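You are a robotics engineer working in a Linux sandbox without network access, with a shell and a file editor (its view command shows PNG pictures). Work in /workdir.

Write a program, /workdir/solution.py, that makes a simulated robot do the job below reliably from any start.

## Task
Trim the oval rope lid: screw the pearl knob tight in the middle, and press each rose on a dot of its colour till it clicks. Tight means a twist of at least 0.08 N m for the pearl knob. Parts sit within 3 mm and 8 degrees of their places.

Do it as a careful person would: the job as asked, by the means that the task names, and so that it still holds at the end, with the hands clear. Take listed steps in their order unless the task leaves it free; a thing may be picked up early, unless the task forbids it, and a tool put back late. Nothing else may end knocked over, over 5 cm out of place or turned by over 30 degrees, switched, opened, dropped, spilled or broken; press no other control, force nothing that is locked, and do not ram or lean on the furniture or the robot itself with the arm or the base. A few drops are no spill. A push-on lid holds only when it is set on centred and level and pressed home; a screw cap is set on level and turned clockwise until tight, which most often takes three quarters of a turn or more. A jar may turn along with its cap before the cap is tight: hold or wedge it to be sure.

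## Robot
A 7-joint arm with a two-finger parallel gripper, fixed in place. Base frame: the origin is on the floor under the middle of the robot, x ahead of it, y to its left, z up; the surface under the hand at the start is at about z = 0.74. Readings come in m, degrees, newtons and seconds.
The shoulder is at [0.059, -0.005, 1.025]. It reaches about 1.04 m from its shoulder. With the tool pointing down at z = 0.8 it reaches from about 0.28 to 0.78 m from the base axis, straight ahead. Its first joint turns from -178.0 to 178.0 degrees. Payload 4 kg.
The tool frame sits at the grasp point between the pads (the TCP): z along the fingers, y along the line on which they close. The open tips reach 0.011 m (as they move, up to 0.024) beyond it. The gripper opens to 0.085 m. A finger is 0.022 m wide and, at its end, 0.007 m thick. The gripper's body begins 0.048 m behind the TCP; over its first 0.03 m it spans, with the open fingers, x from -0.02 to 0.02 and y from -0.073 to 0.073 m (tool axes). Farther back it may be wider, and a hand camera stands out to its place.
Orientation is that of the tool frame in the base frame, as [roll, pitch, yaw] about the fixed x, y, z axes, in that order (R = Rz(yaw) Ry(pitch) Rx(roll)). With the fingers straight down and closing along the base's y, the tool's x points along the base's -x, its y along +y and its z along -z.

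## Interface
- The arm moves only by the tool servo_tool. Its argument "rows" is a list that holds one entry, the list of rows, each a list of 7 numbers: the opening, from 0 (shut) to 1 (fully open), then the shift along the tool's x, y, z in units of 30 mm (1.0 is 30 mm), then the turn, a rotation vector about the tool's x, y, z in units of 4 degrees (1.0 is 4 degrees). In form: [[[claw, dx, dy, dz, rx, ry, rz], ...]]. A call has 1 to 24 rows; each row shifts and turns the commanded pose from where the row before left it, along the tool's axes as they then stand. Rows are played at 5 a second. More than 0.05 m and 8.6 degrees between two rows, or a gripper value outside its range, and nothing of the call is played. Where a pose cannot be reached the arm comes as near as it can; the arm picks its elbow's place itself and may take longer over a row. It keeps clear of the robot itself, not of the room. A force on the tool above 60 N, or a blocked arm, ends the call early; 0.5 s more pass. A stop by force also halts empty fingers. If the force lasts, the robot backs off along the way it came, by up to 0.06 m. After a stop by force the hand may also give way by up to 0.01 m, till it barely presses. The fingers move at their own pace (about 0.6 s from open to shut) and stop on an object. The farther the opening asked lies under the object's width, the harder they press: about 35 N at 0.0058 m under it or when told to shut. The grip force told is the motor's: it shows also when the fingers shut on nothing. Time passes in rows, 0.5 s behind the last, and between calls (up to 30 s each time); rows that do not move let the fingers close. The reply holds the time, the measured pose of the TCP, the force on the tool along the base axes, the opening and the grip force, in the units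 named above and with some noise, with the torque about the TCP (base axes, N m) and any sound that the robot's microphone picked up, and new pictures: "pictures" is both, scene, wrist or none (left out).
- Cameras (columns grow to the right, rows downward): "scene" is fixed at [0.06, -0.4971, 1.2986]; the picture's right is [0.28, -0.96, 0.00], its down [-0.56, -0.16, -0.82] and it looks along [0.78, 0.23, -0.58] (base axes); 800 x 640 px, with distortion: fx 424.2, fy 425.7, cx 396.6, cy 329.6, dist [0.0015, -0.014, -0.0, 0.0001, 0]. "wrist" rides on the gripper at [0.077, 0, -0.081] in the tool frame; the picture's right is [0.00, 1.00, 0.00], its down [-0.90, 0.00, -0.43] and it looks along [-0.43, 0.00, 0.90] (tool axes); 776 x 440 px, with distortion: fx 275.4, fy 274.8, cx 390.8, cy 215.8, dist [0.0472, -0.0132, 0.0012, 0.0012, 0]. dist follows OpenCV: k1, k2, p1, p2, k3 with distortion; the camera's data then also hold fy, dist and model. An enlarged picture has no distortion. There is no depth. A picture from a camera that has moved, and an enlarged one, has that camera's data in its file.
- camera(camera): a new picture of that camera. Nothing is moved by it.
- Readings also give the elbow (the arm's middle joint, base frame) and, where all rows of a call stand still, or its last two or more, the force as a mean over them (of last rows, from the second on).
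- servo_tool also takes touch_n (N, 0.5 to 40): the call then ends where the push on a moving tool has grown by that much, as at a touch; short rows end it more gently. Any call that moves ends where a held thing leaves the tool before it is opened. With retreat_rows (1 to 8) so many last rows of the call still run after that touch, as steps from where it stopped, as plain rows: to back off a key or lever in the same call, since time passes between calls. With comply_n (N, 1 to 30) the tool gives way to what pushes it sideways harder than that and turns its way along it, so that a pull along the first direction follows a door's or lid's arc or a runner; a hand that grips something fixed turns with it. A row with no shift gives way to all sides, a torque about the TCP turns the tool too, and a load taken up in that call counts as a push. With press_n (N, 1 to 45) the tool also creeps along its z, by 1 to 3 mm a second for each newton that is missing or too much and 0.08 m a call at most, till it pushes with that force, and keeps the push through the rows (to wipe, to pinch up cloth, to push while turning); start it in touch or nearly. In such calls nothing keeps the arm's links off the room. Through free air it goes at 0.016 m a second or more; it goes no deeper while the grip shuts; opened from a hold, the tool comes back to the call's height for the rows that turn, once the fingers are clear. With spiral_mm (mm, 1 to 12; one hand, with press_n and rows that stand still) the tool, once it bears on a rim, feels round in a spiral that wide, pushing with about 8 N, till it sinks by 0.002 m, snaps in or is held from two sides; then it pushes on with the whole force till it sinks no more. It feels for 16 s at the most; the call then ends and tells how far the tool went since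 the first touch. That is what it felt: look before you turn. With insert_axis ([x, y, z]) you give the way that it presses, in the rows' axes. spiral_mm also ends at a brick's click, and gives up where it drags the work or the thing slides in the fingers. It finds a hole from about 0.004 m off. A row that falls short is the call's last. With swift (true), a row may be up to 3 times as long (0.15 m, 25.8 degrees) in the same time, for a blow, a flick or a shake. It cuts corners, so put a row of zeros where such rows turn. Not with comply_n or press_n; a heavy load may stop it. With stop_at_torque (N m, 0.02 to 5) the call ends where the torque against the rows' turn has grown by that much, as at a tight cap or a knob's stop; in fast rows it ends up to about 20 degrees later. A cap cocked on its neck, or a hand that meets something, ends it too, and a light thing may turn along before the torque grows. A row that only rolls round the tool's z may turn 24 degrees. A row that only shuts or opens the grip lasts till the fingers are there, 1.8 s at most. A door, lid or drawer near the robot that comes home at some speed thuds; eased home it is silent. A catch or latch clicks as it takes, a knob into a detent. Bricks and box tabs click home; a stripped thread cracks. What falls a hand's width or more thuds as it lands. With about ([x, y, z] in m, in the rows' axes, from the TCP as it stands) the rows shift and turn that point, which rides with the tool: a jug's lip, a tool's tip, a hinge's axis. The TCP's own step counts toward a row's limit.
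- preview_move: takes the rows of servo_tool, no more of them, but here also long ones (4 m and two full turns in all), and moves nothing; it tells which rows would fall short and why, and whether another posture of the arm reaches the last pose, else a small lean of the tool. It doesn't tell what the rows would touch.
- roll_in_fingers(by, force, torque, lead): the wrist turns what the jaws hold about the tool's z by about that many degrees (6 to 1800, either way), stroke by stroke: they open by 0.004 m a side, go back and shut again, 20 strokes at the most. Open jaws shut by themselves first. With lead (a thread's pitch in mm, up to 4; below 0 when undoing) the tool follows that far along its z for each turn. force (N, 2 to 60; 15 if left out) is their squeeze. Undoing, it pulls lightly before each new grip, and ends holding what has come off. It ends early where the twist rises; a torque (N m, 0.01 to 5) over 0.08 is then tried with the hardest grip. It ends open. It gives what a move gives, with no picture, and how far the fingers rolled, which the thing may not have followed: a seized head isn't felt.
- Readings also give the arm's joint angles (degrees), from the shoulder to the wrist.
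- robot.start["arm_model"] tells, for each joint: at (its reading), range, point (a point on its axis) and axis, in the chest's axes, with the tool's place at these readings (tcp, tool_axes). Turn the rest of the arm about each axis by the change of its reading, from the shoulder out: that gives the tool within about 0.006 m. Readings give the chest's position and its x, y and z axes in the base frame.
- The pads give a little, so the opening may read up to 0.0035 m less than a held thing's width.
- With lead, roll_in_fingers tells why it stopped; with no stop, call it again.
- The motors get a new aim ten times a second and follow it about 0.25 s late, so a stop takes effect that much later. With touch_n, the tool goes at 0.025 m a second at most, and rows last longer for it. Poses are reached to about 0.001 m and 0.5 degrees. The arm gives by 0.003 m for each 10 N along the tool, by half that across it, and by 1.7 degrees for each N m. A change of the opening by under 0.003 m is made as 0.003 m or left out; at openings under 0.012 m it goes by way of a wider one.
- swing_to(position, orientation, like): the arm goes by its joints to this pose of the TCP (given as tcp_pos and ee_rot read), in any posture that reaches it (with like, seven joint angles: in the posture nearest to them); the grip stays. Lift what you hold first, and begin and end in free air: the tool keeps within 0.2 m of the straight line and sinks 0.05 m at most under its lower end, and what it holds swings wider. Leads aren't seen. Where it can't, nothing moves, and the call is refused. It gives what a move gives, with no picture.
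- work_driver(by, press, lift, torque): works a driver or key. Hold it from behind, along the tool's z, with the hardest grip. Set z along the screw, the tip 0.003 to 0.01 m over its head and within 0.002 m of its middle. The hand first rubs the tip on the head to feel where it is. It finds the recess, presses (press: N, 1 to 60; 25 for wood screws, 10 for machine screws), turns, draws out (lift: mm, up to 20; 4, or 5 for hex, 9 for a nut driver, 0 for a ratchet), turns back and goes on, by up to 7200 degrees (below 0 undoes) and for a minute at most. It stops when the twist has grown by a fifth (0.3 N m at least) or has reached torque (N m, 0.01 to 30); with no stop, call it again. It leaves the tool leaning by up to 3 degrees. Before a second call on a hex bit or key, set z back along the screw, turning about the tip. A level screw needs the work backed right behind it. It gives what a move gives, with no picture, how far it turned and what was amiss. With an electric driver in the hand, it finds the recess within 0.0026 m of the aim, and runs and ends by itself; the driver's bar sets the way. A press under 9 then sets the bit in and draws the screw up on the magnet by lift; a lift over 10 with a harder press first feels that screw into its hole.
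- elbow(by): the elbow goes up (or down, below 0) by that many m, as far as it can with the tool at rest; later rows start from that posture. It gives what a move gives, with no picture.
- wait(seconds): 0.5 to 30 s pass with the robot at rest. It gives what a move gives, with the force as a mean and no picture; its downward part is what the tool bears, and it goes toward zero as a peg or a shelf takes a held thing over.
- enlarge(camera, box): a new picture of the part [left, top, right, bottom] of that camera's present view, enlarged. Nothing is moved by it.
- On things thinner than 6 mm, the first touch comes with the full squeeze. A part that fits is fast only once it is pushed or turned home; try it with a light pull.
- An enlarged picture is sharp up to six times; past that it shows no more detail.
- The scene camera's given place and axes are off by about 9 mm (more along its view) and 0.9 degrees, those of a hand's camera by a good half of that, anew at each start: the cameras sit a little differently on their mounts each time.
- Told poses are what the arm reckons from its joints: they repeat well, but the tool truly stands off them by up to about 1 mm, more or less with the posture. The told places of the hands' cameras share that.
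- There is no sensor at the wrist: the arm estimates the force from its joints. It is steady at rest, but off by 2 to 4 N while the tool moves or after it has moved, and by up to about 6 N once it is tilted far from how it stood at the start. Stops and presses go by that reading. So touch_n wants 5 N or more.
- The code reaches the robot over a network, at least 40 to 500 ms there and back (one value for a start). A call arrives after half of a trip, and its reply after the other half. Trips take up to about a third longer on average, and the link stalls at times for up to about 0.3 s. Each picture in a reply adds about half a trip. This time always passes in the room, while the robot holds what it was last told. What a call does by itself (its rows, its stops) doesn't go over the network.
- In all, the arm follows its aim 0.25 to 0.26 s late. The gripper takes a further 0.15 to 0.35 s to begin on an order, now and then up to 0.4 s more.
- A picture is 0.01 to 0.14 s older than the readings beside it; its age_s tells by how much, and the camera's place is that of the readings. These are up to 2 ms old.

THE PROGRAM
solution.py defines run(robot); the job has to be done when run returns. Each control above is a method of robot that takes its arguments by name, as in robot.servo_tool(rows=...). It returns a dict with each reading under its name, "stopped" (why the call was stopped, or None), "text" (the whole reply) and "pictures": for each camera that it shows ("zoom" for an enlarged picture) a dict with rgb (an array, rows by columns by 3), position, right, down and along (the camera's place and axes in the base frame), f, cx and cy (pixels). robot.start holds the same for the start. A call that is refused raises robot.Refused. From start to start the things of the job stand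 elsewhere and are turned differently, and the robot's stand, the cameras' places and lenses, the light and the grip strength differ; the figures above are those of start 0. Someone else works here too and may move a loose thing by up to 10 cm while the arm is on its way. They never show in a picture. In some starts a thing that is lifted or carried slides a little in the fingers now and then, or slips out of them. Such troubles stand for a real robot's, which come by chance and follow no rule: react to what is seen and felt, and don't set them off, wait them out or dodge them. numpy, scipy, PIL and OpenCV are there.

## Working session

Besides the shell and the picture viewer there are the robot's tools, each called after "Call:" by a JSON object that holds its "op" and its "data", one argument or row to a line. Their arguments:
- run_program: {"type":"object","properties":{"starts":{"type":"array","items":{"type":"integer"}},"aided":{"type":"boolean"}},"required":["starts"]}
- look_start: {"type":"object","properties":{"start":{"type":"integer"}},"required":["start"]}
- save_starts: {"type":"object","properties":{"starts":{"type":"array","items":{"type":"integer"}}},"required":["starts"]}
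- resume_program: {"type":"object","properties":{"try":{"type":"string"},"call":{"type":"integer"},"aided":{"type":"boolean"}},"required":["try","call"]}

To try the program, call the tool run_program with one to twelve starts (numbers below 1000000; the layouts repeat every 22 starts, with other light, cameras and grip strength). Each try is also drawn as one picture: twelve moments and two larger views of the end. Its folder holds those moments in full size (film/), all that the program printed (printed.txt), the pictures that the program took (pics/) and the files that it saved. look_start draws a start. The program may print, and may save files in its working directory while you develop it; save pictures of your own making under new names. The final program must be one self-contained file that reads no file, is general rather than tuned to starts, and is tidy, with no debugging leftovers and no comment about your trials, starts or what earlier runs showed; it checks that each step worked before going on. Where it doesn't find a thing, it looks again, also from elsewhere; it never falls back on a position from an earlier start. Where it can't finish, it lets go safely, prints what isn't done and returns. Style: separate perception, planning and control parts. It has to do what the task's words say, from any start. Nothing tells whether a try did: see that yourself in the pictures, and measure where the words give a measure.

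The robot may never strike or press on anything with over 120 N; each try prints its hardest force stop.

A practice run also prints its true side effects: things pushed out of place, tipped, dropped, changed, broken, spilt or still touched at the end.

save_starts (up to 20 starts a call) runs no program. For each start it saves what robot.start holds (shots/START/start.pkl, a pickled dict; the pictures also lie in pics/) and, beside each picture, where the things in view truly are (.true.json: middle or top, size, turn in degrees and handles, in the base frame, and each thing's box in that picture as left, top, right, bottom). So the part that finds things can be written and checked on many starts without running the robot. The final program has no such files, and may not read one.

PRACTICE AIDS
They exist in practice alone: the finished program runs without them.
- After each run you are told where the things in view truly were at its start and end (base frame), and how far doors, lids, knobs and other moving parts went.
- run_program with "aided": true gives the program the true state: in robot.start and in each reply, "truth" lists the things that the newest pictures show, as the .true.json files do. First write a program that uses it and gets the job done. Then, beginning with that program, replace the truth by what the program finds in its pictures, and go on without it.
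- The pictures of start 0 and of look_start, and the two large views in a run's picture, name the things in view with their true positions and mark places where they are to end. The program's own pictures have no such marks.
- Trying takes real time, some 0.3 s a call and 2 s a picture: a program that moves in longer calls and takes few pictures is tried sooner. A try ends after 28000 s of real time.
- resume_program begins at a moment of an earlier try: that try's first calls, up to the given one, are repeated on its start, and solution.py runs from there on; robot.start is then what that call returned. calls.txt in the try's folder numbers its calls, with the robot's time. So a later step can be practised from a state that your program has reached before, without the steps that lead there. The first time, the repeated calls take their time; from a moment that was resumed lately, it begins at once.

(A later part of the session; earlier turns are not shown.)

Call:
{"op": "run_program", "data": {
  "starts": [2200,2223,2246,2269,2292,2315,2338,2361,2384,2407,2430,2453],
  "aided": true
}}

```text
start 2200: the program ran to its end; ended at 972 s after 384 calls; force stops 0; side effects: none; picture: runs/025_start2200/film.png
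truly, at the start (base frame, m): press rose middle [0.738, -0.008, 0.768], turned 37.0 degrees; press rose middle [0.72, -0.265, 0.768], turned -55.0 degrees; press rose middle [0.669, 0.108, 0.768], turned -177.0 degrees; press rose middle [0.583, 0.092, 0.768], turned -119.0 degrees; press rose middle [0.628, -0.018, 0.768], turned 167.0 degrees; press rose middle [0.596, -0.314, 0.768], turned 153.0 degrees; pearl knob middle [0.778, -0.359, 0.769], turned 16.0 degrees; oval rope lid middle [0.69, -0.14, 0.767], turned 0.0 degrees; purple work board middle [0.69, -0.2, 0.753], turned -90.0 degrees
truly, at the end (base frame, m): press rose middle [0.771, -0.139, 0.785], turned 21.0 degrees; press rose middle [0.649, -0.184, 0.785], turned -12.0 degrees; press rose middle [0.729, -0.184, 0.785], turned 157.0 degrees; press rose middle [0.607, -0.139, 0.785], turned -46.0 degrees; press rose middle [0.729, -0.094, 0.785], turned -141.0 degrees; press rose middle [0.649, -0.094, 0.785], turned 177.0 degrees; pearl knob middle [0.689, -0.139, 0.79], turned -12.0 degrees; oval rope lid middle [0.689, -0.139, 0.767], turned 0.0 degrees; purple work board middle [0.69, -0.2, 0.753], turned -90.0 degrees; leaflet middle [0.976, -0.188, 0.873], turned -90.0 degrees
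Trying again: the red rose is not where it was
INJ red rose near [ 0.769 -0.146  0.771] 0.037 12
INJ red rose near [ 0.61  -0.133  0.771] 0.019 27
Trying again: the red rose did not click
INJ pink rose edge [ 0.597 -0.077  0.771] 0.045 27
INJ yellow rose far [0.55  0.074 0.771] 0.058 12
Done: the knob is tight and the six roses are home.

start 2223: the program ran to its end; ended at 1004 s after 425 calls; force stops 0; side effects: none; picture: runs/025_start2223/film.png
truly, at the start (base frame, m): press rose middle [0.634, 0.124, 0.768], turned -31.0 degrees; press rose middle [0.8, -0.172, 0.768], turned 45.0 degrees; press rose middle [0.616, 0.301, 0.768], turned 153.0 degrees; press rose middle [0.682, 0.334, 0.768], turned 32.0 degrees; press rose middle [0.773, -0.101, 0.768], turned -101.0 degrees; press rose middle [0.664, -0.366, 0.768], turned -25.0 degrees; pearl knob middle [0.683, -0.211, 0.769], turned -115.0 degrees; oval rope lid middle [0.69, 0.01, 0.767], turned 0.0 degrees; purple work board middle [0.69, -0.05, 0.753], turned -90.0 degrees
truly, at the end (base frame, m): press rose middle [0.771, 0.008, 0.785], turned -127.0 degrees; press rose middle [0.649, -0.035, 0.785], turned 52.0 degrees; press rose middle [0.65, 0.055, 0.785], turned 170.0 degrees; press rose middle [0.607, 0.011, 0.785], turned -38.0 degrees; press rose middle [0.73, 0.054, 0.785], turned -66.0 degrees; press rose middle [0.729, -0.036, 0.785], turned -7.0 degrees; pearl knob middle [0.689, 0.01, 0.79], turned 158.0 degrees; oval rope lid middle [0.689, 0.01, 0.767], turned -1.0 degrees; purple work board middle [0.69, -0.05, 0.753], turned -90.0 degrees; leaflet middle [0.973, -0.088, 0.873], turned -92.0 degrees
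INJ pearl knob far [0.8   0.119 0.77 ] 0.06 15
INJ red rose board [ 0.796 -0.176  0.77 ] 0.054 12
INJ red rose board [0.746 0.148 0.77 ] 0.047 42
Trying again: the red rose is not between the fingers
INJ pink rose near [0.738 0.058 0.77 ] 0.031 20
Trying again: the pink rose did not click
INJ yellow rose board [ 0.792 -0.163  0.77 ] 0.06 27
Trying again: the yellow rose did not click
Done: the knob is tight and the six roses are home.

start 2246: the program ran to its end; ended at 785 s after 362 calls; force stops 0; side effects: none; picture: runs/025_start2246/film.png
truly, at the start (base frame, m): press rose middle [0.789, 0.042, 0.768], turned -164.0 degrees; press rose middle [0.656, -0.197, 0.768], turned 2.0 degrees; press rose middle [0.67, 0.103, 0.768], turned 144.0 degrees; press rose middle [0.568, 0.028, 0.768], turned 109.0 degrees; press rose middle [0.716, 0.031, 0.768], turned -105.0 degrees; press rose middle [0.671, -0.526, 0.768], turned -99.0 degrees; pearl knob middle [0.682, -0.333, 0.769], turned -45.0 degrees; oval rope lid middle [0.69, -0.09, 0.767], turned 0.0 degrees; purple work board middle [0.69, -0.15, 0.753], turned -90.0 degrees
truly, at the end (base frame, m): press rose middle [0.607, -0.092, 0.785], turned 115.0 degrees; press rose middle [0.65, -0.136, 0.785], turned 90.0 degrees; press rose middle [0.73, -0.134, 0.785], turned 123.0 degrees; press rose middle [0.771, -0.089, 0.785], turned 143.0 degrees; press rose middle [0.728, -0.044, 0.785], turned 160.0 degrees; press rose middle [0.648, -0.046, 0.785], turned -73.0 degrees; pearl knob middle [0.689, -0.09, 0.79], turned -10.0 degrees; oval rope lid middle [0.689, -0.09, 0.767], turned 1.0 degrees; purple work board middle [0.69, -0.15, 0.753], turned -90.0 degrees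; leaflet middle [0.973, -0.21, 0.873], turned -90.0 degrees
INJ pearl knob lid [ 0.675 -0.048  0.77 ] 0.041 15
INJ red rose edge [ 0.568 -0.065  0.77 ] 0.054 20
INJ pink rose board [0.748 0.115 0.77 ] 0.048 12
INJ pink rose far [ 0.8   -0.288  0.77 ] 0.047 20
INJ yellow rose edge [ 0.621 -0.168  0.77 ] 0.057 22
Done: the knob is tight and the six roses are home.

start 2269: the program ran to its end; ended at 830 s after 404 calls; force stops 0; side effects: none; picture: runs/025_start2269/film.png
truly, at the start (base frame, m): press rose middle [0.721, 0.02, 0.768], turned -40.0 degrees; press rose middle [0.661, -0.252, 0.768], turned -165.0 degrees; press rose middle [0.585, 0.046, 0.768], turned 26.0 degrees; press rose middle [0.675, 0.206, 0.768], turned 101.0 degrees; press rose middle [0.715, -0.249, 0.768], turned -75.0 degrees; press rose middle [0.751, -0.476, 0.768], turned 6.0 degrees; pearl knob middle [0.704, -0.314, 0.769], turned -77.0 degrees; purple work board middle [0.69, -0.15, 0.753], turned -90.0 degrees; oval rope lid middle [0.69, -0.09, 0.767], turned 0.0 degrees
truly, at the end (base frame, m): press rose middle [0.771, -0.088, 0.785], turned -135.0 degrees; press rose middle [0.728, -0.044, 0.785], turned -140.0 degrees; press rose middle [0.73, -0.134, 0.785], turned -37.0 degrees; press rose middle [0.607, -0.092, 0.785], turned 67.0 degrees; press rose middle [0.65, -0.136, 0.785], turned -113.0 degrees; press rose middle [0.648, -0.046, 0.785], turned 98.0 degrees; pearl knob middle [0.689, -0.09, 0.79], turned 2.0 degrees; oval rope lid middle [0.689, -0.09, 0.767], turned 1.0 degrees; purple work board middle [0.69, -0.15, 0.753], turned -90.0 degrees; leaflet middle [0.972, -0.15, 0.873], turned -88.0 degrees
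INJ red rose edge [ 0.79  -0.147  0.771] 0.051 42
INJ pink rose far [ 0.8   -0.303  0.771] 0.054 20
INJ pink rose lid [ 0.696 -0.057  0.771] 0.049 20
INJ yellow rose near [ 0.731 -0.139  0.771] 0.036 12
INJ yellow rose edge [ 0.787 -0.035  0.771] 0.039 12
Done: the knob is tight and the six roses are home.

start 2292: the program ran to its end; ended at 924 s after 375 calls; force stops 0; side effects: none; picture: runs/025_start2292/film.png
truly, at the start (base frame, m): press rose middle [0.638, 0.213, 0.768], turned -88.0 degrees; press rose middle [0.626, -0.011, 0.768], turned -71.0 degrees; press rose middle [0.61, 0.272, 0.768], turned 155.0 degrees; press rose middle [0.557, 0.361, 0.768], turned 126.0 degrees; press rose middle [0.719, 0.27, 0.768], turned 93.0 degrees; press rose middle [0.717, -0.224, 0.768], turned 59.0 degrees; pearl knob middle [0.771, -0.08, 0.769], turned -72.0 degrees; oval rope lid middle [0.69, 0.11, 0.767], turned 0.0 degrees; purple work board middle [0.69, 0.05, 0.753], turned -90.0 degrees
truly, at the end (base frame, m): press rose middle [0.771, 0.109, 0.785], turned 180.0 degrees; press rose middle [0.73, 0.155, 0.785], turned -108.0 degrees; press rose middle [0.728, 0.065, 0.785], turned 118.0 degrees; press rose middle [0.607, 0.112, 0.785], turned 82.0 degrees; press rose middle [0.648, 0.066, 0.785], turned -175.0 degrees; press rose middle [0.65, 0.156, 0.785], turned 148.0 degrees; pearl knob middle [0.689, 0.11, 0.79], turned 47.0 degrees; oval rope lid middle [0.689, 0.11, 0.767], turned -1.0 degrees; purple work board middle [0.69, 0.05, 0.753], turned -90.0 degrees; leaflet middle [0.967, -0.034, 0.873], turned -90.0 degrees
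INJ pearl knob near [0.69  0.108 0.772] 0.037 0
Trying again: the red rose did not click
INJ pink rose board [0.564 0.271 0.772] 0.044 27
Trying again: the pink rose is not between the fingers
INJ pink rose near [0.648 0.066 0.772] 0.022 27
Trying again: the yellow rose did not click
INJ yellow rose near [0.655 0.161 0.772] 0.016 27
Done: the knob is tight and the six roses are home.

start 2315: the program ran to its end; ended at 945 s after 406 calls; force stops 0; side effects: none; picture: runs/025_start2315/film.png
truly, at the start (base frame, m): press rose middle [0.712, -0.033, 0.768], turned -32.0 degrees; press rose middle [0.831, -0.073, 0.768], turned -18.0 degrees; press rose middle [0.658, 0.398, 0.768], turned 25.0 degrees; press rose middle [0.575, 0.24, 0.768], turned 112.0 degrees; press rose middle [0.636, 0.222, 0.768], turned 42.0 degrees; press rose middle [0.596, -0.08, 0.768], turned -128.0 degrees; pearl knob middle [0.78, -0.111, 0.769], turned 103.0 degrees; oval rope lid middle [0.69, 0.11, 0.767], turned 0.0 degrees; purple work board middle [0.69, 0.05, 0.753], turned -90.0 degrees
truly, at the end (base frame, m): press rose middle [0.771, 0.112, 0.785], turned -20.0 degrees; press rose middle [0.65, 0.064, 0.785], turned -48.0 degrees; press rose middle [0.648, 0.154, 0.785], turned -43.0 degrees; press rose middle [0.607, 0.109, 0.785], turned 178.0 degrees; press rose middle [0.728, 0.156, 0.785], turned -22.0 degrees; press rose middle [0.73, 0.066, 0.785], turned -100.0 degrees; pearl knob middle [0.689, 0.11, 0.79], turned -141.0 degrees; oval rope lid middle [0.689, 0.11, 0.767], turned 1.0 degrees; purple work board middle [0.69, 0.05, 0.753], turned -90.0 degrees; leaflet middle [0.973, 0.03, 0.873], turned -92.0 degrees
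INJ pearl knob near [0.689 0.119 0.773] 0.021 30
Trying again: the red rose is not where it was
INJ red rose far [ 0.8   -0.043  0.773] 0.042 27
INJ pink rose edge [0.565 0.096 0.773] 0.058 22
INJ yellow rose near [0.722 0.06  0.773] 0.038 12
INJ yellow rose board [0.759 0.336 0.773] 0.057 42
Done: the knob is tight and the six roses are home.

start 2338: the program ran to its end; ended at 833 s after 404 calls; force stops 0; side effects: none; picture: runs/025_start2338/film.png
truly, at the start (base frame, m): press rose middle [0.679, -0.039, 0.768], turned -18.0 degrees; press rose middle [0.756, -0.126, 0.768], turned 171.0 degrees; press rose middle [0.579, 0.317, 0.768], turned 110.0 degrees; press rose middle [0.618, 0.442, 0.768], turned -106.0 degrees; press rose middle [0.648, 0.283, 0.768], turned -132.0 degrees; press rose middle [0.766, -0.242, 0.768], turned 26.0 degrees; pearl knob middle [0.733, -0.014, 0.769], turned 10.0 degrees
truly, at the end (base frame, m): press rose middle [0.771, 0.109, 0.785], turned -43.0 degrees; press rose middle [0.649, 0.064, 0.785], turned 178.0 degrees; press rose middle [0.729, 0.064, 0.785], turned 73.0 degrees; press rose middle [0.607, 0.109, 0.785], turned -106.0 degrees; press rose middle [0.729, 0.154, 0.785], turned 153.0 degrees; press rose middle [0.649, 0.154, 0.785], turned 36.0 degrees; pearl knob middle [0.689, 0.109, 0.79], turned -1.0 degrees; oval rope lid middle [0.689, 0.109, 0.767], turned 0.0 degrees; purple work board middle [0.69, 0.05, 0.753], turned -90.0 degrees; leaflet middle [0.975, 0.118, 0.873], turned -92.0 degrees
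INJ pearl knob lid [0.689 0.092 0.771] 0.041 15
INJ red rose board [ 0.761 -0.014  0.771] 0.045 12
INJ red rose near [0.608 0.105 0.771] 0.022 12
INJ pink rose lid [0.729 0.134 0.771] 0.055 12
Trying again: no way to take the pink rose where it is
INJ pink rose edge [0.648 0.026 0.771] 0.041 20
INJ yellow rose lid [0.632 0.125 0.771] 0.06 12
Done: the knob is tight and the six roses are home.

start 2361: the program ran to its end; ended at 898 s after 421 calls; force stops 0; side effects: none; picture: runs/025_start2361/film.png
truly, at the start (base frame, m): press rose middle [0.77, 0.098, 0.768], turned -166.0 degrees; press rose middle [0.709, -0.159, 0.768], turned 90.0 degrees; press rose middle [0.632, 0.282, 0.768], turned 176.0 degrees; press rose middle [0.552, 0.09, 0.768], turned 28.0 degrees; press rose middle [0.704, 0.126, 0.768], turned 21.0 degrees; press rose middle [0.665, -0.43, 0.768], turned 87.0 degrees; pearl knob middle [0.619, -0.256, 0.769], turned 100.0 degrees; napkin middle [0.625, 0.463, 0.759], its own corners [[0.63, 0.576, 0.741], [0.667, 0.484, 0.741], [0.585, 0.369, 0.741], [0.54, 0.522, 0.741]], 33% lying open
truly, at the end (base frame, m): press rose middle [0.771, -0.038, 0.785], turned -178.0 degrees; press rose middle [0.649, -0.085, 0.784], turned -78.0 degrees; press rose middle [0.648, 0.005, 0.785], turned -80.0 degrees; press rose middle [0.606, -0.04, 0.785], turned -37.0 degrees; press rose middle [0.728, 0.006, 0.785], turned 22.0 degrees; press rose middle [0.729, -0.084, 0.785], turned -27.0 degrees; pearl knob middle [0.689, -0.039, 0.79], turned 168.0 degrees; oval rope lid middle [0.689, -0.039, 0.767], turned 1.0 degrees; purple work board middle [0.69, -0.1, 0.753], turned -90.0 degrees; leaflet middle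 [0.968, -0.115, 0.873], turned -91.0 degrees
INJ pearl knob board [ 0.677 -0.298  0.771] 0.051 30
Trying again: the red rose is not fast on its dot
The red rose gave no click under the full push, but it is down on the lid.
INJ pink rose lid [ 0.665 -0.053  0.771] 0.049 27
Trying again: the pink rose is not fast on its dot
The pink rose gave no click under the full push, but it is down on the lid.
INJ yellow rose edge [0.661 0.049 0.771] 0.052 12
INJ yellow rose lid [0.695 0.003 0.771] 0.049 12
Trying again: the fingers met something over the yellow rose
Done: the knob is tight and the six roses are home.

start 2384: the program ran to its end; ended at 895 s after 436 calls; force stops 0; side effects: none; picture: runs/025_start2384/film.png
truly, at the start (base frame, m): press rose middle [0.672, -0.201, 0.768], turned 28.0 degrees; press rose middle [0.77, -0.294, 0.768], turned -16.0 degrees; press rose middle [0.69, 0.17, 0.768], turned 73.0 degrees; press rose middle [0.597, 0.223, 0.768], turned 82.0 degrees; press rose middle [0.617, 0.062, 0.768], turned -109.0 degrees; press rose middle [0.812, -0.452, 0.768], turned 122.0 degrees; pearl knob middle [0.66, -0.28, 0.769], turned 60.0 degrees; oval rope lid middle [0.69, -0.09, 0.767], turned 0.0 degrees; purple work board middle [0.69, -0.15, 0.753], turned -90.0 degrees
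truly, at the end (base frame, m): press rose middle [0.771, -0.091, 0.785], turned 111.0 degrees; press rose middle [0.649, -0.134, 0.785], turned 35.0 degrees; press rose middle [0.729, -0.135, 0.785], turned 53.0 degrees; press rose middle [0.607, -0.089, 0.785], turned 79.0 degrees; press rose middle [0.73, -0.045, 0.785], turned -88.0 degrees; press rose middle [0.65, -0.044, 0.785], turned -100.0 degrees; pearl knob middle [0.689, -0.09, 0.79], turned -66.0 degrees; oval rope lid middle [0.689, -0.09, 0.767], turned -1.0 degrees; purple work board middle [0.69, -0.15, 0.753], turned -90.0 degrees; leaflet middle [0.965, -0.151, 0.873], turned -90.0 degrees
INJ pearl knob near [ 0.687 -0.091  0.771] 0.026 15
INJ red rose board [0.725 0.103 0.771] 0.041 11
INJ pink rose far [ 0.8   -0.233  0.771] 0.042 12
INJ pink rose lid [ 0.614 -0.086  0.771] 0.055 12
INJ yellow rose lid [ 0.748 -0.056  0.771] 0.053 42
Trying again: the yellow rose is not where it was
INJ yellow rose far [ 0.55  -0.216  0.771] 0.043 42
Done: the knob is tight and the six roses are home.

start 2407: the program ran to its end; ended at 761 s after 363 calls; force stops 0; side effects: none; picture: runs/025_start2407/film.png
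truly, at the start (base frame, m): press rose middle [0.676, 0.133, 0.768], turned -112.0 degrees; press rose middle [0.754, -0.18, 0.768], turned -92.0 degrees; press rose middle [0.56, 0.158, 0.768], turned 99.0 degrees; press rose middle [0.651, 0.286, 0.768], turned -14.0 degrees; press rose middle [0.629, -0.192, 0.768], turned 14.0 degrees; press rose middle [0.732, -0.435, 0.768], turned 163.0 degrees; pearl knob middle [0.686, -0.241, 0.769], turned -13.0 degrees; oval rope lid middle [0.69, -0.04, 0.767], turned 0.0 degrees
truly, at the end (base frame, m): press rose middle [0.771, -0.04, 0.785], turned -106.0 degrees; press rose middle [0.729, 0.005, 0.785], turned -66.0 degrees; press rose middle [0.73, -0.085, 0.785], turned 113.0 degrees; press rose middle [0.607, -0.042, 0.785], turned -47.0 degrees; press rose middle [0.65, -0.086, 0.785], turned -31.0 degrees; press rose middle [0.649, 0.004, 0.785], turned -172.0 degrees; pearl knob middle [0.689, -0.041, 0.79], turned 51.0 degrees; oval rope lid middle [0.689, -0.041, 0.767], turned 1.0 degrees; purple work board middle [0.69, -0.1, 0.753], turned -90.0 degrees; leaflet middle [0.97, -0.083, 0.873], turned -90.0 degrees
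INJ pearl knob lid [ 0.669 -0.035  0.77 ] 0.038 0
INJ red rose lid [ 0.671 -0.017  0.77 ] 0.053 12
INJ pink rose near [0.734 0.011 0.77 ] 0.026 27
Trying again: the pink rose did not click
INJ pink rose lid [ 0.662 -0.036  0.77 ] 0.054 26
INJ yellow rose near [0.649 0.003 0.77 ] 0.02 20
Done: the knob is tight and the six roses are home.

start 2430: the program ran to its end; ended at 889 s after 399 calls; force stops 0; side effects: none; picture: runs/025_start2430/film.png
truly, at the start (base frame, m): press rose middle [0.727, 0.021, 0.768], turned -132.0 degrees; press rose middle [0.652, -0.425, 0.768], turned 114.0 degrees; press rose middle [0.548, -0.006, 0.768], turned -157.0 degrees; press rose middle [0.729, 0.139, 0.768], turned 154.0 degrees; press rose middle [0.629, -0.001, 0.768], turned -85.0 degrees; press rose middle [0.597, -0.368, 0.768], turned 104.0 degrees; pearl knob middle [0.809, -0.362, 0.769], turned 51.0 degrees; oval rope lid middle [0.69, -0.14, 0.767], turned 0.0 degrees; purple work board middle [0.69, -0.2, 0.753], turned -90.0 degrees
truly, at the end (base frame, m): press rose middle [0.771, -0.139, 0.785], turned -140.0 degrees; press rose middle [0.65, -0.186, 0.785], turned 148.0 degrees; press rose middle [0.648, -0.096, 0.785], turned 163.0 degrees; press rose middle [0.607, -0.141, 0.785], turned 100.0 degrees; press rose middle [0.728, -0.094, 0.785], turned -114.0 degrees; press rose middle [0.73, -0.184, 0.785], turned -63.0 degrees; pearl knob middle [0.689, -0.14, 0.79], turned -139.0 degrees; oval rope lid middle [0.689, -0.14, 0.767], turned 1.0 degrees; purple work board middle [0.69, -0.2, 0.753], turned -90.0 degrees; leaflet middle [0.973, -0.188, 0.873], turned -90.0 degrees
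INJ pearl knob edge [ 0.777 -0.206  0.772] 0.046 20
INJ red rose lid [ 0.647 -0.145  0.772] 0.047 27
INJ pink rose lid [ 0.681 -0.161  0.772] 0.051 13
INJ yellow rose lid [ 0.646 -0.175  0.772] 0.057 42
INJ yellow rose board [0.619 0.145 0.772] 0.042 12
Done: the knob is tight and the six roses are home.

start 2453: the program ran to its end; ended at 1420 s after 691 calls; force stops 0; side effects: none; picture: runs/025_start2453/film.png
truly, at the start (base frame, m): press rose middle [0.722, -0.249, 0.768], turned 32.0 degrees; press rose middle [0.763, -0.322, 0.768], turned 63.0 degrees; press rose middle [0.721, 0.18, 0.768], turned -173.0 degrees; press rose middle [0.705, 0.054, 0.768], turned -173.0 degrees; press rose middle [0.765, 0.02, 0.768], turned -2.0 degrees; press rose middle [0.685, -0.529, 0.768], turned 76.0 degrees; pearl knob middle [0.649, -0.396, 0.769], turned -78.0 degrees
truly, at the end (base frame, m): press rose middle [0.771, -0.139, 0.785], turned 112.0 degrees; press rose middle [0.649, -0.184, 0.785], turned 65.0 degrees; press rose middle [0.649, -0.094, 0.785], turned 157.0 degrees; press rose middle [0.607, -0.139, 0.785], turned 173.0 degrees; press rose middle [0.729, -0.094, 0.785], turned -67.0 degrees; press rose middle [0.729, -0.184, 0.785], turned 101.0 degrees; pearl knob middle [0.866, -0.1, 0.755], turned 180.0 degrees; oval rope lid middle [0.689, -0.139, 0.767], turned 0.0 degrees; purple work board middle [0.69, -0.2, 0.753], turned -90.0 degrees; leaflet middle [0.974, -0.13, 0.873], turned -91.0 degrees
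INJ pearl knob edge [ 0.793 -0.09   0.771] 0.053 30
Trying again: no way to take the pearl knob where it is
Trying again: no way to take the pearl knob where it is
Trying again: no way to take the pearl knob where it is
Trying again: no way to take the pearl knob where it is
Trying again: no way to take the pearl knob where it is
Trying again: no way to take the pearl knob where it is
Trying again: no way to take the pearl knob where it is
Trying again: no way to take the pearl knob where it is
Trying again: no way to take the pearl knob where it is
Trying again: no way to take the pearl knob where it is
Trying again: the pink rose is not between the fingers
INJ yellow rose board [0.665 0.069 0.771] 0.052 12
Not done: pearl knob
```

```bash
cd /workdir; ls; cat build.sh; wc -l src/*; ls runs | tail -30
```

```text
__pycache__
build.sh
pics
runs
shots
solution.py
src
src_old1
src_old2
start0
tmp
#!/bin/bash
cd /workdir/src
case $1 in
 aided) cat a_head.py b1_lid.py x_aided.py c_plan.py d_control.py e_job.py y_log.py > ../solution.py;;
 log) cat a_head.py b1_lid.py b2_parts.py c_plan.py d_control.py e_job.py $2 y_log.py > ../solution.py;;
 final) cat a_head.py b1_lid.py b2_parts.py c_plan.py d_control.py e_job.py > ../solution.py;;
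esac
python3 -m py_compile ../solution.py
  301 src/a_head.py
  234 src/b1_lid.py
  208 src/b2_parts.py
  316 src/c_plan.py
  190 src/d_control.py
  362 src/e_job.py
   30 src/w_cock.py
   27 src/w_inject.py
   31 src/x_aided.py
   60 src/y_log.py
 1759 total
022_start92
022_start95
022_start96
023_start91
023_start93
023_start97
024_start1100
024_start1123
024_start1146
024_start1169
024_start1192
024_start1215
024_start1238
024_start1261
024_start1284
024_start1307
024_start1330
024_start1353
025_start2200
025_start2223
025_start2246
025_start2269
025_start2292
025_start2315
025_start2338
025_start2361
025_start2384
025_start2407
025_start2430
025_start2453
```

```bash
cd /workdir; cat src/a_head* src/c_plan*
```

```text
"""Trim the oval rope lid: screw on the pearl knob, then press the roses on the dots of their colours.

Parts of this file: the model of the job, perception, planning, control, and the job itself.
Lengths are in metres, angles in degrees, places in the robot's base frame.
"""
from dataclasses import dataclass, field, replace
from functools import cached_property

import cv2
import numpy as np
from scipy import ndimage
from scipy.optimize import least_squares, minimize
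from scipy.spatial.transform import Rotation

# ======================================================================================
# Model of the job
# ======================================================================================

UP = np.array([0.0, 0.0, 1.0])
CUBE = np.array([(x, y, z) for x in (-1, 1) for y in (-1, 1) for z in (-1, 1)], float)
KINDS = ("knob", "red", "pink", "yellow")  # in the order of the leaflet

TABLE_HEIGHT = 0.74  # nominal; the true heights follow from the measured lid
BOARD_THICKNESS = 0.015
BOARD_HALF = np.array([0.16, 0.44])
JIG_THICKNESS = 0.011
JIG_BLOCKS = [((0.0, 0.082), (0.06, 0.006)), ((0.122, 0.0), (0.006, 0.025))]  # offset and half size, in pairs
LID_THICKNESS = 0.0163
LID_HALF = np.array([0.115, 0.075])
DOT_PATTERN = np.array([(0.0, 0.0), (0.0822, 0.0), (-0.0822, 0.0), (0.0401, 0.0451), (-0.0401, -0.0451),
                        (0.0401, -0.0451), (-0.0401, 0.0451)])
DOT_RADIUS = 0.014
PEG_RADIUS, PEG_HEIGHT = 0.0025, 0.009

FULL_OPENING = 0.085
TIP_REACH = 0.0235  # of the finger tips beyond the TCP, with a part between them
FINGER_HALF_WIDTH = 0.011


class Setback(Exception):
    """A step did not work out; the job looks again and retries."""


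def turn_z(angle):
    c, s = np.cos(np.radians(angle)), np.sin(np.radians(angle))
    return np.array([[c, -s, 0.0], [s, c, 0.0], [0.0, 0.0, 1.0]])


def turn_y(angle):
    c, s = np.cos(np.radians(angle)), np.sin(np.radians(angle))
    return np.array([[c, 0.0, s], [0.0, 1.0, 0.0], [-s, 0.0, c]])


def bearing(vector):
    return float(np.degrees(np.arctan2(vector[1], vector[0])))


def slope(vector):
    """Angle from straight up."""
    return float(np.degrees(np.arctan2(np.hypot(vector[0], vector[1]), vector[2])))


def direction(heading, tilt):
    return turn_z(heading) @ turn_y(tilt)[:, 2]


def frame_along(vector):
    """Axes whose third points along vector."""
    return turn_z(bearing(vector)) @ turn_y(slope(vector))


def wrap(angle):
    return (angle + 180.0) % 360.0 - 180.0


def angle_between(a, b):
    return float(np.degrees(np.arctan2(np.linalg.norm(np.cross(a, b)), np.dot(a, b))))


def level_distance(a, b):
    return float(np.hypot(a[0] - b[0], a[1] - b[1]))


@dataclass(frozen=True)
class Shape:
    """A part that is round about its axis: a foot with the socket, and a head to grip."""
    head_profile: tuple  # (level above the sole, radius)
    foot_profile: tuple
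    head_level: float  # where the head is widest
    height: float
    radius: float
    rests: tuple  # the slopes of the axis at which it can rest: upright, lying, and on its head

    @cached_property
    def bodies(self):
        """Points on the head and on the foot, from the head's middle."""
        angles = np.linspace(0, 2 * np.pi, 24, endpoint=False)
        return [np.array([(radius * np.cos(a), radius * np.sin(a), level - self.head_level)
                          for level, radius in profile for a in angles])
                for profile in (self.head_profile, self.foot_profile)]


ROSE = Shape(head_profile=((0.0105, 0.0112), (0.022, 0.0152), (0.0265, 0.008)),
             foot_profile=((0.0, 0.012), (0.0105, 0.012)),
             head_level=0.022, height=0.027, radius=0.0155, rests=(0.0, 80.0, 153.0))
KNOB = Shape(head_profile=tuple((0.022 + 0.015 * np.sin(a), 0.015 * np.cos(a)) for a in np.linspace(-0.8, 1.5, 9)),
             foot_profile=((0.0, 0.014), (0.0115, 0.014)),
             head_level=0.022, height=0.037, radius=0.015, rests=(0.0, 88.0))


@dataclass(frozen=True, eq=False)
class Slab:
    """A flat thing whose outline is a rectangle with rounded corners."""
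    material: str
    top: np.ndarray  # middle of its upper face
    thickness: float
    yaw: float
    half: tuple
    rounding: float = 0.0

    def distance(self, points):
        """Level distance of points from the outline, below zero inside it."""
        x, y = np.moveaxis(np.abs((points[..., :2] - self.top[:2]) @ turn_z(self.yaw)[:2, :2]), -1, 0)
        x, y = x - self.half[0] + self.rounding, y - self.half[1] + self.rounding
        return np.hypot(np.maximum(x, 0), np.maximum(y, 0)) + np.minimum(np.maximum(x, y), 0) - self.rounding

    def gap(self, points):
        """Least distance of points from the solid."""
        return np.hypot(np.maximum(self.distance(points), 0), np.maximum(points[:, 2] - self.top[2], 0)).min()


def disc(material, top, thickness, radius):
    return Slab(material, top, thickness, 0.0, (radius, radius), radius)


@dataclass(frozen=True, eq=False)
class Part:
    kind: str  # "knob" or a rose's colour
    head: np.ndarray  # middle of the head
    axis: np.ndarray  # from the sole to the head

    @property
    def shape(self):
        return KNOB if self.kind == "knob" else ROSE

    @property
    def name(self):
        return "pearl knob" if self.kind == "knob" else f"{self.kind} rose"

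    @property
    def materials(self):
        """Of the head and of the foot."""
        return ("pearl", "brass") if self.kind == "knob" else (self.kind, "green")

    @property
    def sole(self):
        return self.head - self.shape.head_level * self.axis

    @property
    def middle(self):
        return self.sole + self.shape.height / 2 * self.axis

    @property
    def heading(self):
        return bearing(self.axis)

    @property
    def rest(self):
        """The slope at which it settles on level ground."""
        return min(self.shape.rests, key=lambda rest: abs(rest - slope(self.axis)))

    @property
    def stance(self):
        """Upright, tipped, or askew if it leans on something."""
        return "askew" if abs(slope(self.axis) - self.rest) > 14 else "tipped" if self.rest else "upright"

    @cached_property
    def bodies(self):
        axes = frame_along(self.axis)
        return [self.head + body @ axes.T for body in self.shape.bodies]

    @cached_property
    def bulk(self):
        """A slab that encloses the part."""
        points, radius = np.vstack(self.bodies), self.shape.radius
        top = np.append(self.middle[:2], points[:, 2].max())
        length = np.abs((points - top) @ turn_z(self.heading)[:, 0]).max()
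        rounding = radius if self.stance == "upright" else radius / 2
        return Slab(self.kind, top, np.ptp(points[:, 2]), self.heading, (max(length, radius), radius), rounding)

    @property
    def bottom(self):
        return self.bulk.top[2] - self.bulk.thickness


@dataclass(frozen=True, eq=False)
class Lid:
    centre: np.ndarray  # on its top
    yaw: float
    kinds: tuple = ()  # of the part for each dot

    def place(self, index):
        return self.centre + turn_z(self.yaw) @ np.append(DOT_PATTERN[index], 0.0)

    @cached_property
    def slab(self):
        return Slab("rope", self.centre, LID_THICKNESS, self.yaw, LID_HALF, LID_HALF[1])

    @cached_property
    def dots(self):
        return [disc(f"{kind} dot", self.place(index), 0.0, DOT_RADIUS) for index, kind in enumerate(self.kinds)]

    @cached_property
    def pegs(self):
        return [disc("brass", dot.top + PEG_HEIGHT * UP, PEG_HEIGHT, PEG_RADIUS) for dot in self.dots]


@dataclass(frozen=True, eq=False)
class Pose:
    """A tool pose with a level closing line. The fingers lean from straight down toward yaw,
    which is also the side of the hand camera."""
    pos: np.ndarray
    yaw: float = 0.0
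    lean: float = 0.0

    @cached_property
    def axes(self):
        return turn_z(self.yaw) @ turn_y(-self.lean) @ np.diag([1.0, -1.0, -1.0])

    def shifted(self, offset):
        return replace(self, pos=self.pos + offset)

    def raised(self, height):
        return self.shifted(height * UP)

    def to_tool(self, part):
        return Part(part.kind, (part.head - self.pos) @ self.axes, part.axis @ self.axes)

    def to_base(self, part):
        return Part(part.kind, self.pos + self.axes @ part.head, self.axes @ part.axis)


class Scene:
    """What is known of the work place."""

    def __init__(self, lid, board):
        self.loose = []
        self.fitted = set()  # indices of the dots whose parts are on
        self.set_up(lid, board)

    def set_up(self, lid, board):
        self.lid = lid
        self.board = board
        self.jig = [Slab("wood", lid.centre + turn_z(board.yaw) @ [side * x, side * y, JIG_THICKNESS - LID_THICKNESS],
                         JIG_THICKNESS, board.yaw, half) for (x, y), half in JIG_BLOCKS for side in (-1, 1)]

    @property
    def supports(self):
        """What parts may rest on apart from the table, lowest first."""
        return [self.board, *self.jig, self.lid.slab]

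    @property
    def free_dots(self):
        return [index for index in range(len(DOT_PATTERN)) if index not in self.fitted]

    @property
    def fitted_roses(self):
        return [index for index in sorted(self.fitted) if self.lid.kinds[index] != "knob"]

    def ground(self, place):
        return max((slab.top[2] for slab in self.supports if slab.distance(place) < 0),
                   default=self.board.top[2] - BOARD_THICKNESS)

    def resting(self, kind, place, axis, ground=None):
        """The part at rest with its head over place."""
        ground = self.ground(place) if ground is None else ground
        return Part(kind, np.array([place[0], place[1], ground - Part(kind, np.zeros(3), axis).bottom]), axis)

    def landing(self, part, place):
        """The part as it settles when it is let go over place."""
        return self.resting(part.kind, place, direction(part.heading, part.rest))

    def seated(self, index):
        """The part as it is to end on a dot."""
        return self.resting(self.lid.kinds[index], self.lid.place(index), UP, self.lid.centre[2])

    def dot_under(self, part):
        """The free dot of its own kind on whose peg a loose part stands, or None."""
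        for index in self.free_dots:
            if (self.lid.kinds[index] == part.kind and slope(part.axis) < 25
                    and level_distance(part.sole, self.lid.place(index)) < 0.008):
                return index
        return None

    def parts(self, but=None):
        return [part for part in self.loose if part is not but] + [self.seated(index) for index in self.fitted]

    def swap(self, old, new):
        self.loose = [part for part in self.loose if part is not old] + ([new] if new else [])


# ======================================================================================
# Planning
# ======================================================================================

FINGER_PLAY = 0.016  # the open fingers stand this much wider than the part
HOVER = 0.04
LEAN_RANGE = (-34.0, 64.0)  # beyond it the camera or the palm meets the board
# Ways to reach round a part: height of the finger tips over its ground, finger play, penalty.
DEEP_STYLES = [(0.003, FINGER_PLAY, 0.0), (0.003, 0.007, 1.0)]
FITTING_STYLES = [(0.006, FINGER_PLAY, 0.0), (0.006, 0.007, 1.0)]  # the part may slide up as it is pressed
SHALLOW_STYLES = [(0.009, 0.008, 1.5), (0.0135, 0.008, 2.0), (0.018, 0.008, 3.0)]


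@dataclass(frozen=True, eq=False)
class Grasp:
    pose: Pose
    width: float  # of the part between the pads
    play: float

    @property
    def opening(self):
        return self.width + self.play


@dataclass(frozen=True, eq=False)
class Handling:
    """A grasp and, unless the part goes straight to the lid, where to set it down."""
    grasp: Grasp
    set_down: Pose = None


class Reach:
    """The arm as upper arm, forearm and hand, with the elbow up."""
    LEAST_BEND = 20.0

    def __init__(self, start):
        model = start["arm_model"]
        points = np.array(model["point"])
        self.shoulder = points[1] + start["chest position"]
        self.upper = np.linalg.norm(points[3] - points[1])
        self.fore = np.linalg.norm(points[5] - points[3])
        self.hand = np.linalg.norm(np.array(model["tcp"]) - points[5])
        self.span = np.sqrt(self.upper ** 2 + self.fore ** 2
                            + 2 * self.upper * self.fore * np.cos(np.radians(self.LEAST_BEND)))

    def wrist(self, pose):
        return pose.pos - self.hand * pose.axes[:, 2] - self.shoulder

    def azimuth(self, place):
        return bearing(place[:2] - self.shoulder[:2])

    def joints(self, pose):
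        """The seven joint angles, or None if the pose is too far."""
        wrist = self.wrist(pose)
        far = np.linalg.norm(wrist)
        if far > self.span + 1e-6:
            return None
        bend = np.arccos((far ** 2 - self.upper ** 2 - self.fore ** 2) / (2 * self.upper * self.fore))
        rise = np.arcsin(wrist[2] / far) + np.arctan2(self.fore * np.sin(bend), self.upper + self.fore * np.cos(bend))
        shoulder, elbow = 90.0 - np.degrees(rise), np.degrees(bend)
        hand = (turn_z(bearing(wrist)) @ turn_y(shoulder + elbow)).T @ pose.axes @ turn_z(180.0)
        return np.array([bearing(wrist), shoulder, 0.0, elbow, -bearing(hand[:, 2]),
                         np.degrees(np.arccos(np.clip(hand[2, 2], -1, 1))), bearing(-hand[2])])

    def strain(self, pose):
        """Zero for an easy pose, growing toward joint limits and singular postures; infinite if out of reach."""
        joints = self.joints(pose)
        if joints is None:
            return np.inf
        _, _, _, elbow, twist, flex, roll = np.abs(joints)
        if twist > 110 or roll > 150 or not 14 < flex < 111:
            return np.inf
        return (max(0.0, 35 - elbow) + max(0.0, 30 - flex) + max(0.0, flex - 100) + max(0.0, roll - 110) / 2) / 15

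    def pulled_in(self, pose):
        """The pose, moved toward the robot as far as needed to reach it."""
        wrist = self.wrist(pose)
        out = np.hypot(wrist[0], wrist[1])
        excess = max(0.0, out - np.sqrt(self.span ** 2 - wrist[2] ** 2))
        return pose.shifted(-excess / out * np.array([wrist[0], wrist[1], 0.0]))


def between(reach, start, goal):
    """Closely spaced poses on the straight way from start to goal, kept within reach."""
    count = int(np.ceil(max(np.linalg.norm(goal.pos - start.pos) / 0.025,
                            np.hypot(goal.yaw - start.yaw, goal.lean - start.lean) / 7.0, 1)))
    return [reach.pulled_in(Pose(start.pos + t * (goal.pos - start.pos), start.yaw + t * (goal.yaw - start.yaw),
                                 start.lean + t * (goal.lean - start.lean)))
            for t in np.linspace(0, 1, count + 1)[1:]]


def glide(reach, start, goal):
    """The straight way if the wrist can follow it, else one with the fingers down in between."""
    straight = between(reach, start, goal)
    if abs(goal.yaw - start.yaw) < 15 or all(reach.strain(pose) < np.inf for pose in straight):
        return straight
    stops = [start, replace(start, lean=0.0), replace(goal, lean=0.0), goal]
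    return [pose for leg in zip(stops, stops[1:]) for pose in between(reach, *leg)]


def hand_points(opening):
    """Points on the outside of the gripper, the camera and the wrist, in the tool frame."""
    def block(xs, ys, zs):
        return np.array([(x, side * y, z) for x in xs for y in ys for z in zs for side in (-1, 1)])

    gap = opening / 2
    ring = np.radians(np.arange(0, 360, 30))
    return np.vstack([
        block(np.linspace(-1, 1, 5) * FINGER_HALF_WIDTH, (gap, gap + 0.0075), (TIP_REACH, 0.012, 0.003)),
        block((-0.0135, 0, 0.0135), (gap, gap + 0.016), (0.0, -0.013)),
        block((-0.02, 0, 0.02), (gap - 0.005, gap + 0.012, gap + 0.028), (-0.02, -0.034)),
        block((-0.02, 0.02), (0.0, 0.02, 0.04, 0.06, 0.073), (-0.048, -0.063, -0.078)),
        block((0.058, 0.08, 0.1), (0.0, 0.022), (-0.07, -0.11)),
        block((0.06, 0.09), (0.0, 0.025, 0.048), (-0.15, -0.18)),
        [(0.046 * np.cos(a), 0.046 * np.sin(a), z) for a in ring for z in (-0.085, -0.11, -0.135, -0.16, -0.22, -0.3)]])


def grasp_at(part, yaw, lean, tip_gap=0.003, play=FINGER_PLAY):
    """The part as deep between the pads as tip_gap allows; None if that leaves too little to hold."""
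    aim = part.middle if slope(part.axis) > 110 else part.head
    pose = Pose(aim, yaw, lean)
    cos, sin = np.cos(np.radians(lean)), abs(np.sin(np.radians(lean)))
    lacking = TIP_REACH * cos + FINGER_HALF_WIDTH * sin + tip_gap - (aim[2] - part.bottom)
    back = float(np.clip(lacking / cos, 0.002, 0.013))
    pose = pose.shifted(-back * pose.axes[:, 2]).raised(max(0.0, lacking - back * cos))
    aside, _, depth = (aim - pose.pos) @ pose.axes
    if abs(aside) > FINGER_HALF_WIDTH - 0.003 or depth > TIP_REACH - 0.003:
        return None
    across = (np.vstack(part.bodies) - pose.pos) @ pose.axes[:, 1]
    return Grasp(pose.shifted((across.max() + across.min()) / 2 * pose.axes[:, 1]), np.ptp(across), play)


class Planner:
    """Chooses parts, grasps, places to set parts down, and ways between poses."""

    def __init__(self, reach, scene):
        self.reach = reach
        self.scene = scene
        self.vain_places = []  # where a close look showed no part
        self.vain_grasps = []

    # ---- clearance

    def clearance(self, points, above=-np.inf, but=None):
        """Least distance of points from the leaflet, the room's sides and all that stands higher than above."""
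        scene = self.scene
        ahead, aside, height = ((points - scene.board.top) @ turn_z(scene.board.yaw)).T
        leaflet = BOARD_HALF[0] + 0.028 + 0.4 * height
        slabs = scene.supports + scene.lid.pegs + [part.bulk for part in scene.parts(but)]
        return min([(leaflet - ahead).min(), BOARD_HALF[1] + 0.25 - np.abs(aside).max()]
                   + [slab.gap(points) for slab in slabs if slab.top[2] > above + 0.003])

    def cost(self, pose, opening, ground, but=None, hover=HOVER):
        """How awkward it is to stand at a pose and to rise from there; infinite if it can't be done."""
        strain = max(self.reach.strain(pose), self.reach.strain(pose.raised(hover)))
        if strain == np.inf:
            return strain
        room = self.clearance(pose.pos + hand_points(opening) @ pose.axes.T, ground, but)
        return strain + 4 * max(0.0, 1 - room / 0.012) ** 2 + 5 * (room < 0.0025) if room > 0.0005 else np.inf

    # ---- grasps

    def ranked_grasps(self, part, options, styles=DEEP_STYLES):
        """The feasible ones of options (yaw, lean, penalty) with their costs, best first."""
        azimuth = self.reach.azimuth(part.head)
        found = []
        for yaw, lean, penalty in options:
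            turn = wrap(yaw - azimuth)
            for tip_gap, play, drawback in styles:
                grasp = grasp_at(part, azimuth + turn, lean, tip_gap, play)
                if grasp:
                    cost = self.cost(grasp.pose, grasp.opening, part.bottom, but=part) + penalty + drawback
                    found.append((cost + abs(turn) / 120 + 3 * self.times_tried(grasp.pose), grasp))
        return sorted((item for item in found if item[0] < np.inf), key=lambda item: item[0])

    def times_tried(self, pose):
        return sum(level_distance(pose.pos, other.pos) < 0.015 and abs(pose.yaw - other.yaw) < 20
                   and abs(pose.lean - other.lean) < 15 for other in self.vain_grasps)

    def fitting_grasps(self, part):
        """Grasps with which an upright part can go onto the lid; the knob has to turn about the tool's axis."""
        leans = [(0.0, 0.0)] if part.kind == "knob" else [(12.0, 0.0), (2.0, 0.5), (22.0, 0.7)]
        options = [(yaw, *lean) for yaw in range(-180, 180, 10) for lean in leans]
        return self.ranked_grasps(part, options, FITTING_STYLES)

    def turning_grasps(self, part):
        """Grasps from which a quarter turn about the closing line brings a tipped part nearer to upright."""
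        low, high = LEAN_RANGE
        leans = [(high - 4, 0.0), (high, 0.3), (high - 8, 0.3), (low + 4, 0.5), (low, 0.8), (low + 8, 0.8)]
        return self.ranked_grasps(part, [(part.heading + 180 * (lean[0] > 0), *lean) for lean in leans])

    def moving_grasps(self, part):
        """Any grasps that can carry a part as it is. A tipped part is best held across, else end to end."""
        along_edges = self.scene.board.yaw - part.heading + np.arange(0, 360, 90)
        turns = np.append(np.arange(0, 360, 15), along_edges)
        penalties = np.minimum(abs(wrap(2 * turns)) / 20, abs(wrap(2 * turns - 180)) / 20 + 0.7)
        if part.stance == "upright":
            penalties = np.zeros(len(turns))
        return self.ranked_grasps(part, [(part.heading + turn, lean, penalty + abs(lean) / 40)
                                         for turn, penalty in zip(turns, penalties) for lean in range(-15, 61, 15)],
                                  DEEP_STYLES + SHALLOW_STYLES)

    # ---- handling

    def choose(self, index):
        """The loose part to bring to a dot, or None. One that lies on the lid goes first, as it is in the way."""
        scene = self.scene
        parts = [part for part in scene.loose
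                 if part.kind == scene.lid.kinds[index] and scene.dot_under(part) in (None, index)]

        def rank(part):
            off_lid = scene.lid.slab.distance(part.head) > 0
            return self.times_missed(part), off_lid, level_distance(part.head, scene.lid.place(index))

        return min(parts, default=None, key=rank)

    def times_missed(self, part):
        return sum(level_distance(part.head, place) < 0.015 for place in self.vain_places)

    def handling(self, part, index):
        """The next thing to do with a part so that it gets onto its dot."""
        options = []
        if part.stance == "upright":
            options = [(cost, grasp, None) for cost, grasp in self.fitting_grasps(part)[:12]]
        elif part.stance == "tipped":
            turn = slope(part.axis) - max(rest for rest in part.shape.rests if rest < part.rest)
            options = [(cost, grasp, grasp.pose.lean - np.copysign(turn, grasp.pose.lean))
                       for cost, grasp in self.turning_grasps(part)[:4]]
        if not options or options[0][0] > 4:
            options += [(cost + 4, grasp, grasp.pose.lean) for cost, grasp in self.moving_grasps(part)[:8]]
        for _, grasp, lean in sorted(options, key=lambda option: option[0]):
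            held = grasp.pose.to_tool(part)
            if lean is None:
                if self.fitting_pose(held, index, grasp.pose):
                    return Handling(grasp)
            elif set_down := self.set_down_pose(held, replace(grasp.pose, lean=lean), but=part):
                return Handling(grasp, set_down)
        self.vain_grasps += [grasp.pose for _, grasp, _ in options]
        raise Setback(f"no way to take the {part.name} where it is")

    def free_spots(self, near, but):
        """Open places on the board, with a cost that grows with the way there."""
        scene = self.scene
        grid = np.array([(x, y, 0.0) for x in np.arange(-0.11, 0.081, 0.02) for y in np.arange(-0.38, 0.381, 0.02)])
        spots = scene.board.top + grid @ turn_z(scene.board.yaw).T
        slabs = [scene.lid.slab, *scene.jig] + [part.bulk for part in scene.parts(but)]
        room = np.min([slab.distance(spots) for slab in slabs], axis=0)
        cost = (np.linalg.norm(spots[:, :2] - near[:2], axis=1) / 0.15 + np.maximum(0, 0.075 - room) / 0.02
                + np.maximum(0, scene.board.distance(spots) + 0.08) / 0.04)
        return [(cost[i], spots[i]) for i in np.argsort(cost) if room[i] > 0.04]

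    def set_down_pose(self, held, start, but=None):
        """Where to set a held part down, the tool leaning as at start, so that the next step is easy."""
        best_cost, best = np.inf, None
        for spot_cost, spot in self.free_spots(start.pos, but):
            if spot_cost >= best_cost:
                break
            for yaw in self.reach.azimuth(spot) + np.arange(-135, 136, 15):
                total = spot_cost + abs(yaw - start.yaw) / 120
                if total >= best_cost:
                    continue
                carried = Pose(np.zeros(3), yaw, start.lean).to_base(held)
                pose = Pose(spot - [*carried.head[:2], carried.bottom], yaw, start.lean)
                total += self.cost(pose, held.shape.height + FINGER_PLAY, spot[2], but)
                if total < best_cost:
                    total += self.onward_cost(self.scene.landing(carried, spot), but)
                if total < best_cost:
                    best_cost, best = total, pose
        return best

    def onward_cost(self, landed, but):
        """Cost of the following grasp, allowing for a landing that is a little off."""
        azimuth = self.reach.azimuth(landed.head)
        farther = replace(landed, head=landed.head + turn_z(azimuth) @ [0.015, 0.0, 0.0])
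        if landed.stance == "tipped":
            yaw = azimuth + wrap(landed.heading + 180 - azimuth)
            grasps = [grasp_at(farther, yaw + skew, LEAN_RANGE[1] - 4) for skew in (-12, 12)]
        else:
            grasps = [grasp_at(farther, azimuth, 0.0)]
        return max(self.cost(grasp.pose, grasp.opening, landed.bottom, but) if grasp else np.inf for grasp in grasps)

    def fitting_pose(self, held, index, start):
        """The pose, leaning as at start, in which a held part is home on its dot; None if there is none."""
        place = self.scene.lid.place(index)
        azimuth = self.reach.azimuth(place)
        best_cost, best = np.inf, None
        for yaw in azimuth + np.arange(-60, 61, 10):
            pose = Pose(place - Pose(np.zeros(3), yaw, start.lean).to_base(held).sole, yaw, start.lean)
            cost = (self.cost(pose, 2 * held.shape.radius + FINGER_PLAY, place[2], hover=0.025)
                    + abs(yaw - azimuth) / 60 + abs(yaw - start.yaw) / 300)
            if cost < best_cost:
                best_cost, best = cost, pose
        return best

    def pushing_pose(self, index):
        """The pose in which the low edge of the shut finger tips lies on top of a part that is home."""
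        seated = self.scene.seated(index)
        pose = Pose(seated.sole + seated.shape.height * UP, self.reach.azimuth(seated.head), 12.0)
        return pose.shifted(-pose.axes @ [-0.009, 0.0, TIP_REACH])

    # ---- ways

    def route(self, start, goal, opening, held=None):
        """Up as far as the things in between need, across, and down to goal."""
        body = np.vstack([hand_points(opening)] + (held.bodies if held else []))
        margin = 0.008 if held else 0.02
        for lift in np.arange(0.0, 0.121, 0.005):
            level = min(start.pos[2], goal.pos[2]) + lift
            first, last = (pose.raised(max(0.0, level - pose.pos[2])) for pose in (start, goal))
            across = glide(self.reach, first, last)
            if all(self.clearance(pose.pos + body @ pose.axes.T) >= margin for pose in [first] + across):
                break
        way = (glide(self.reach, start, first) if level > start.pos[2] else []) + across
        return way + (glide(self.reach, last, goal) if level > goal.pos[2] else [])
```

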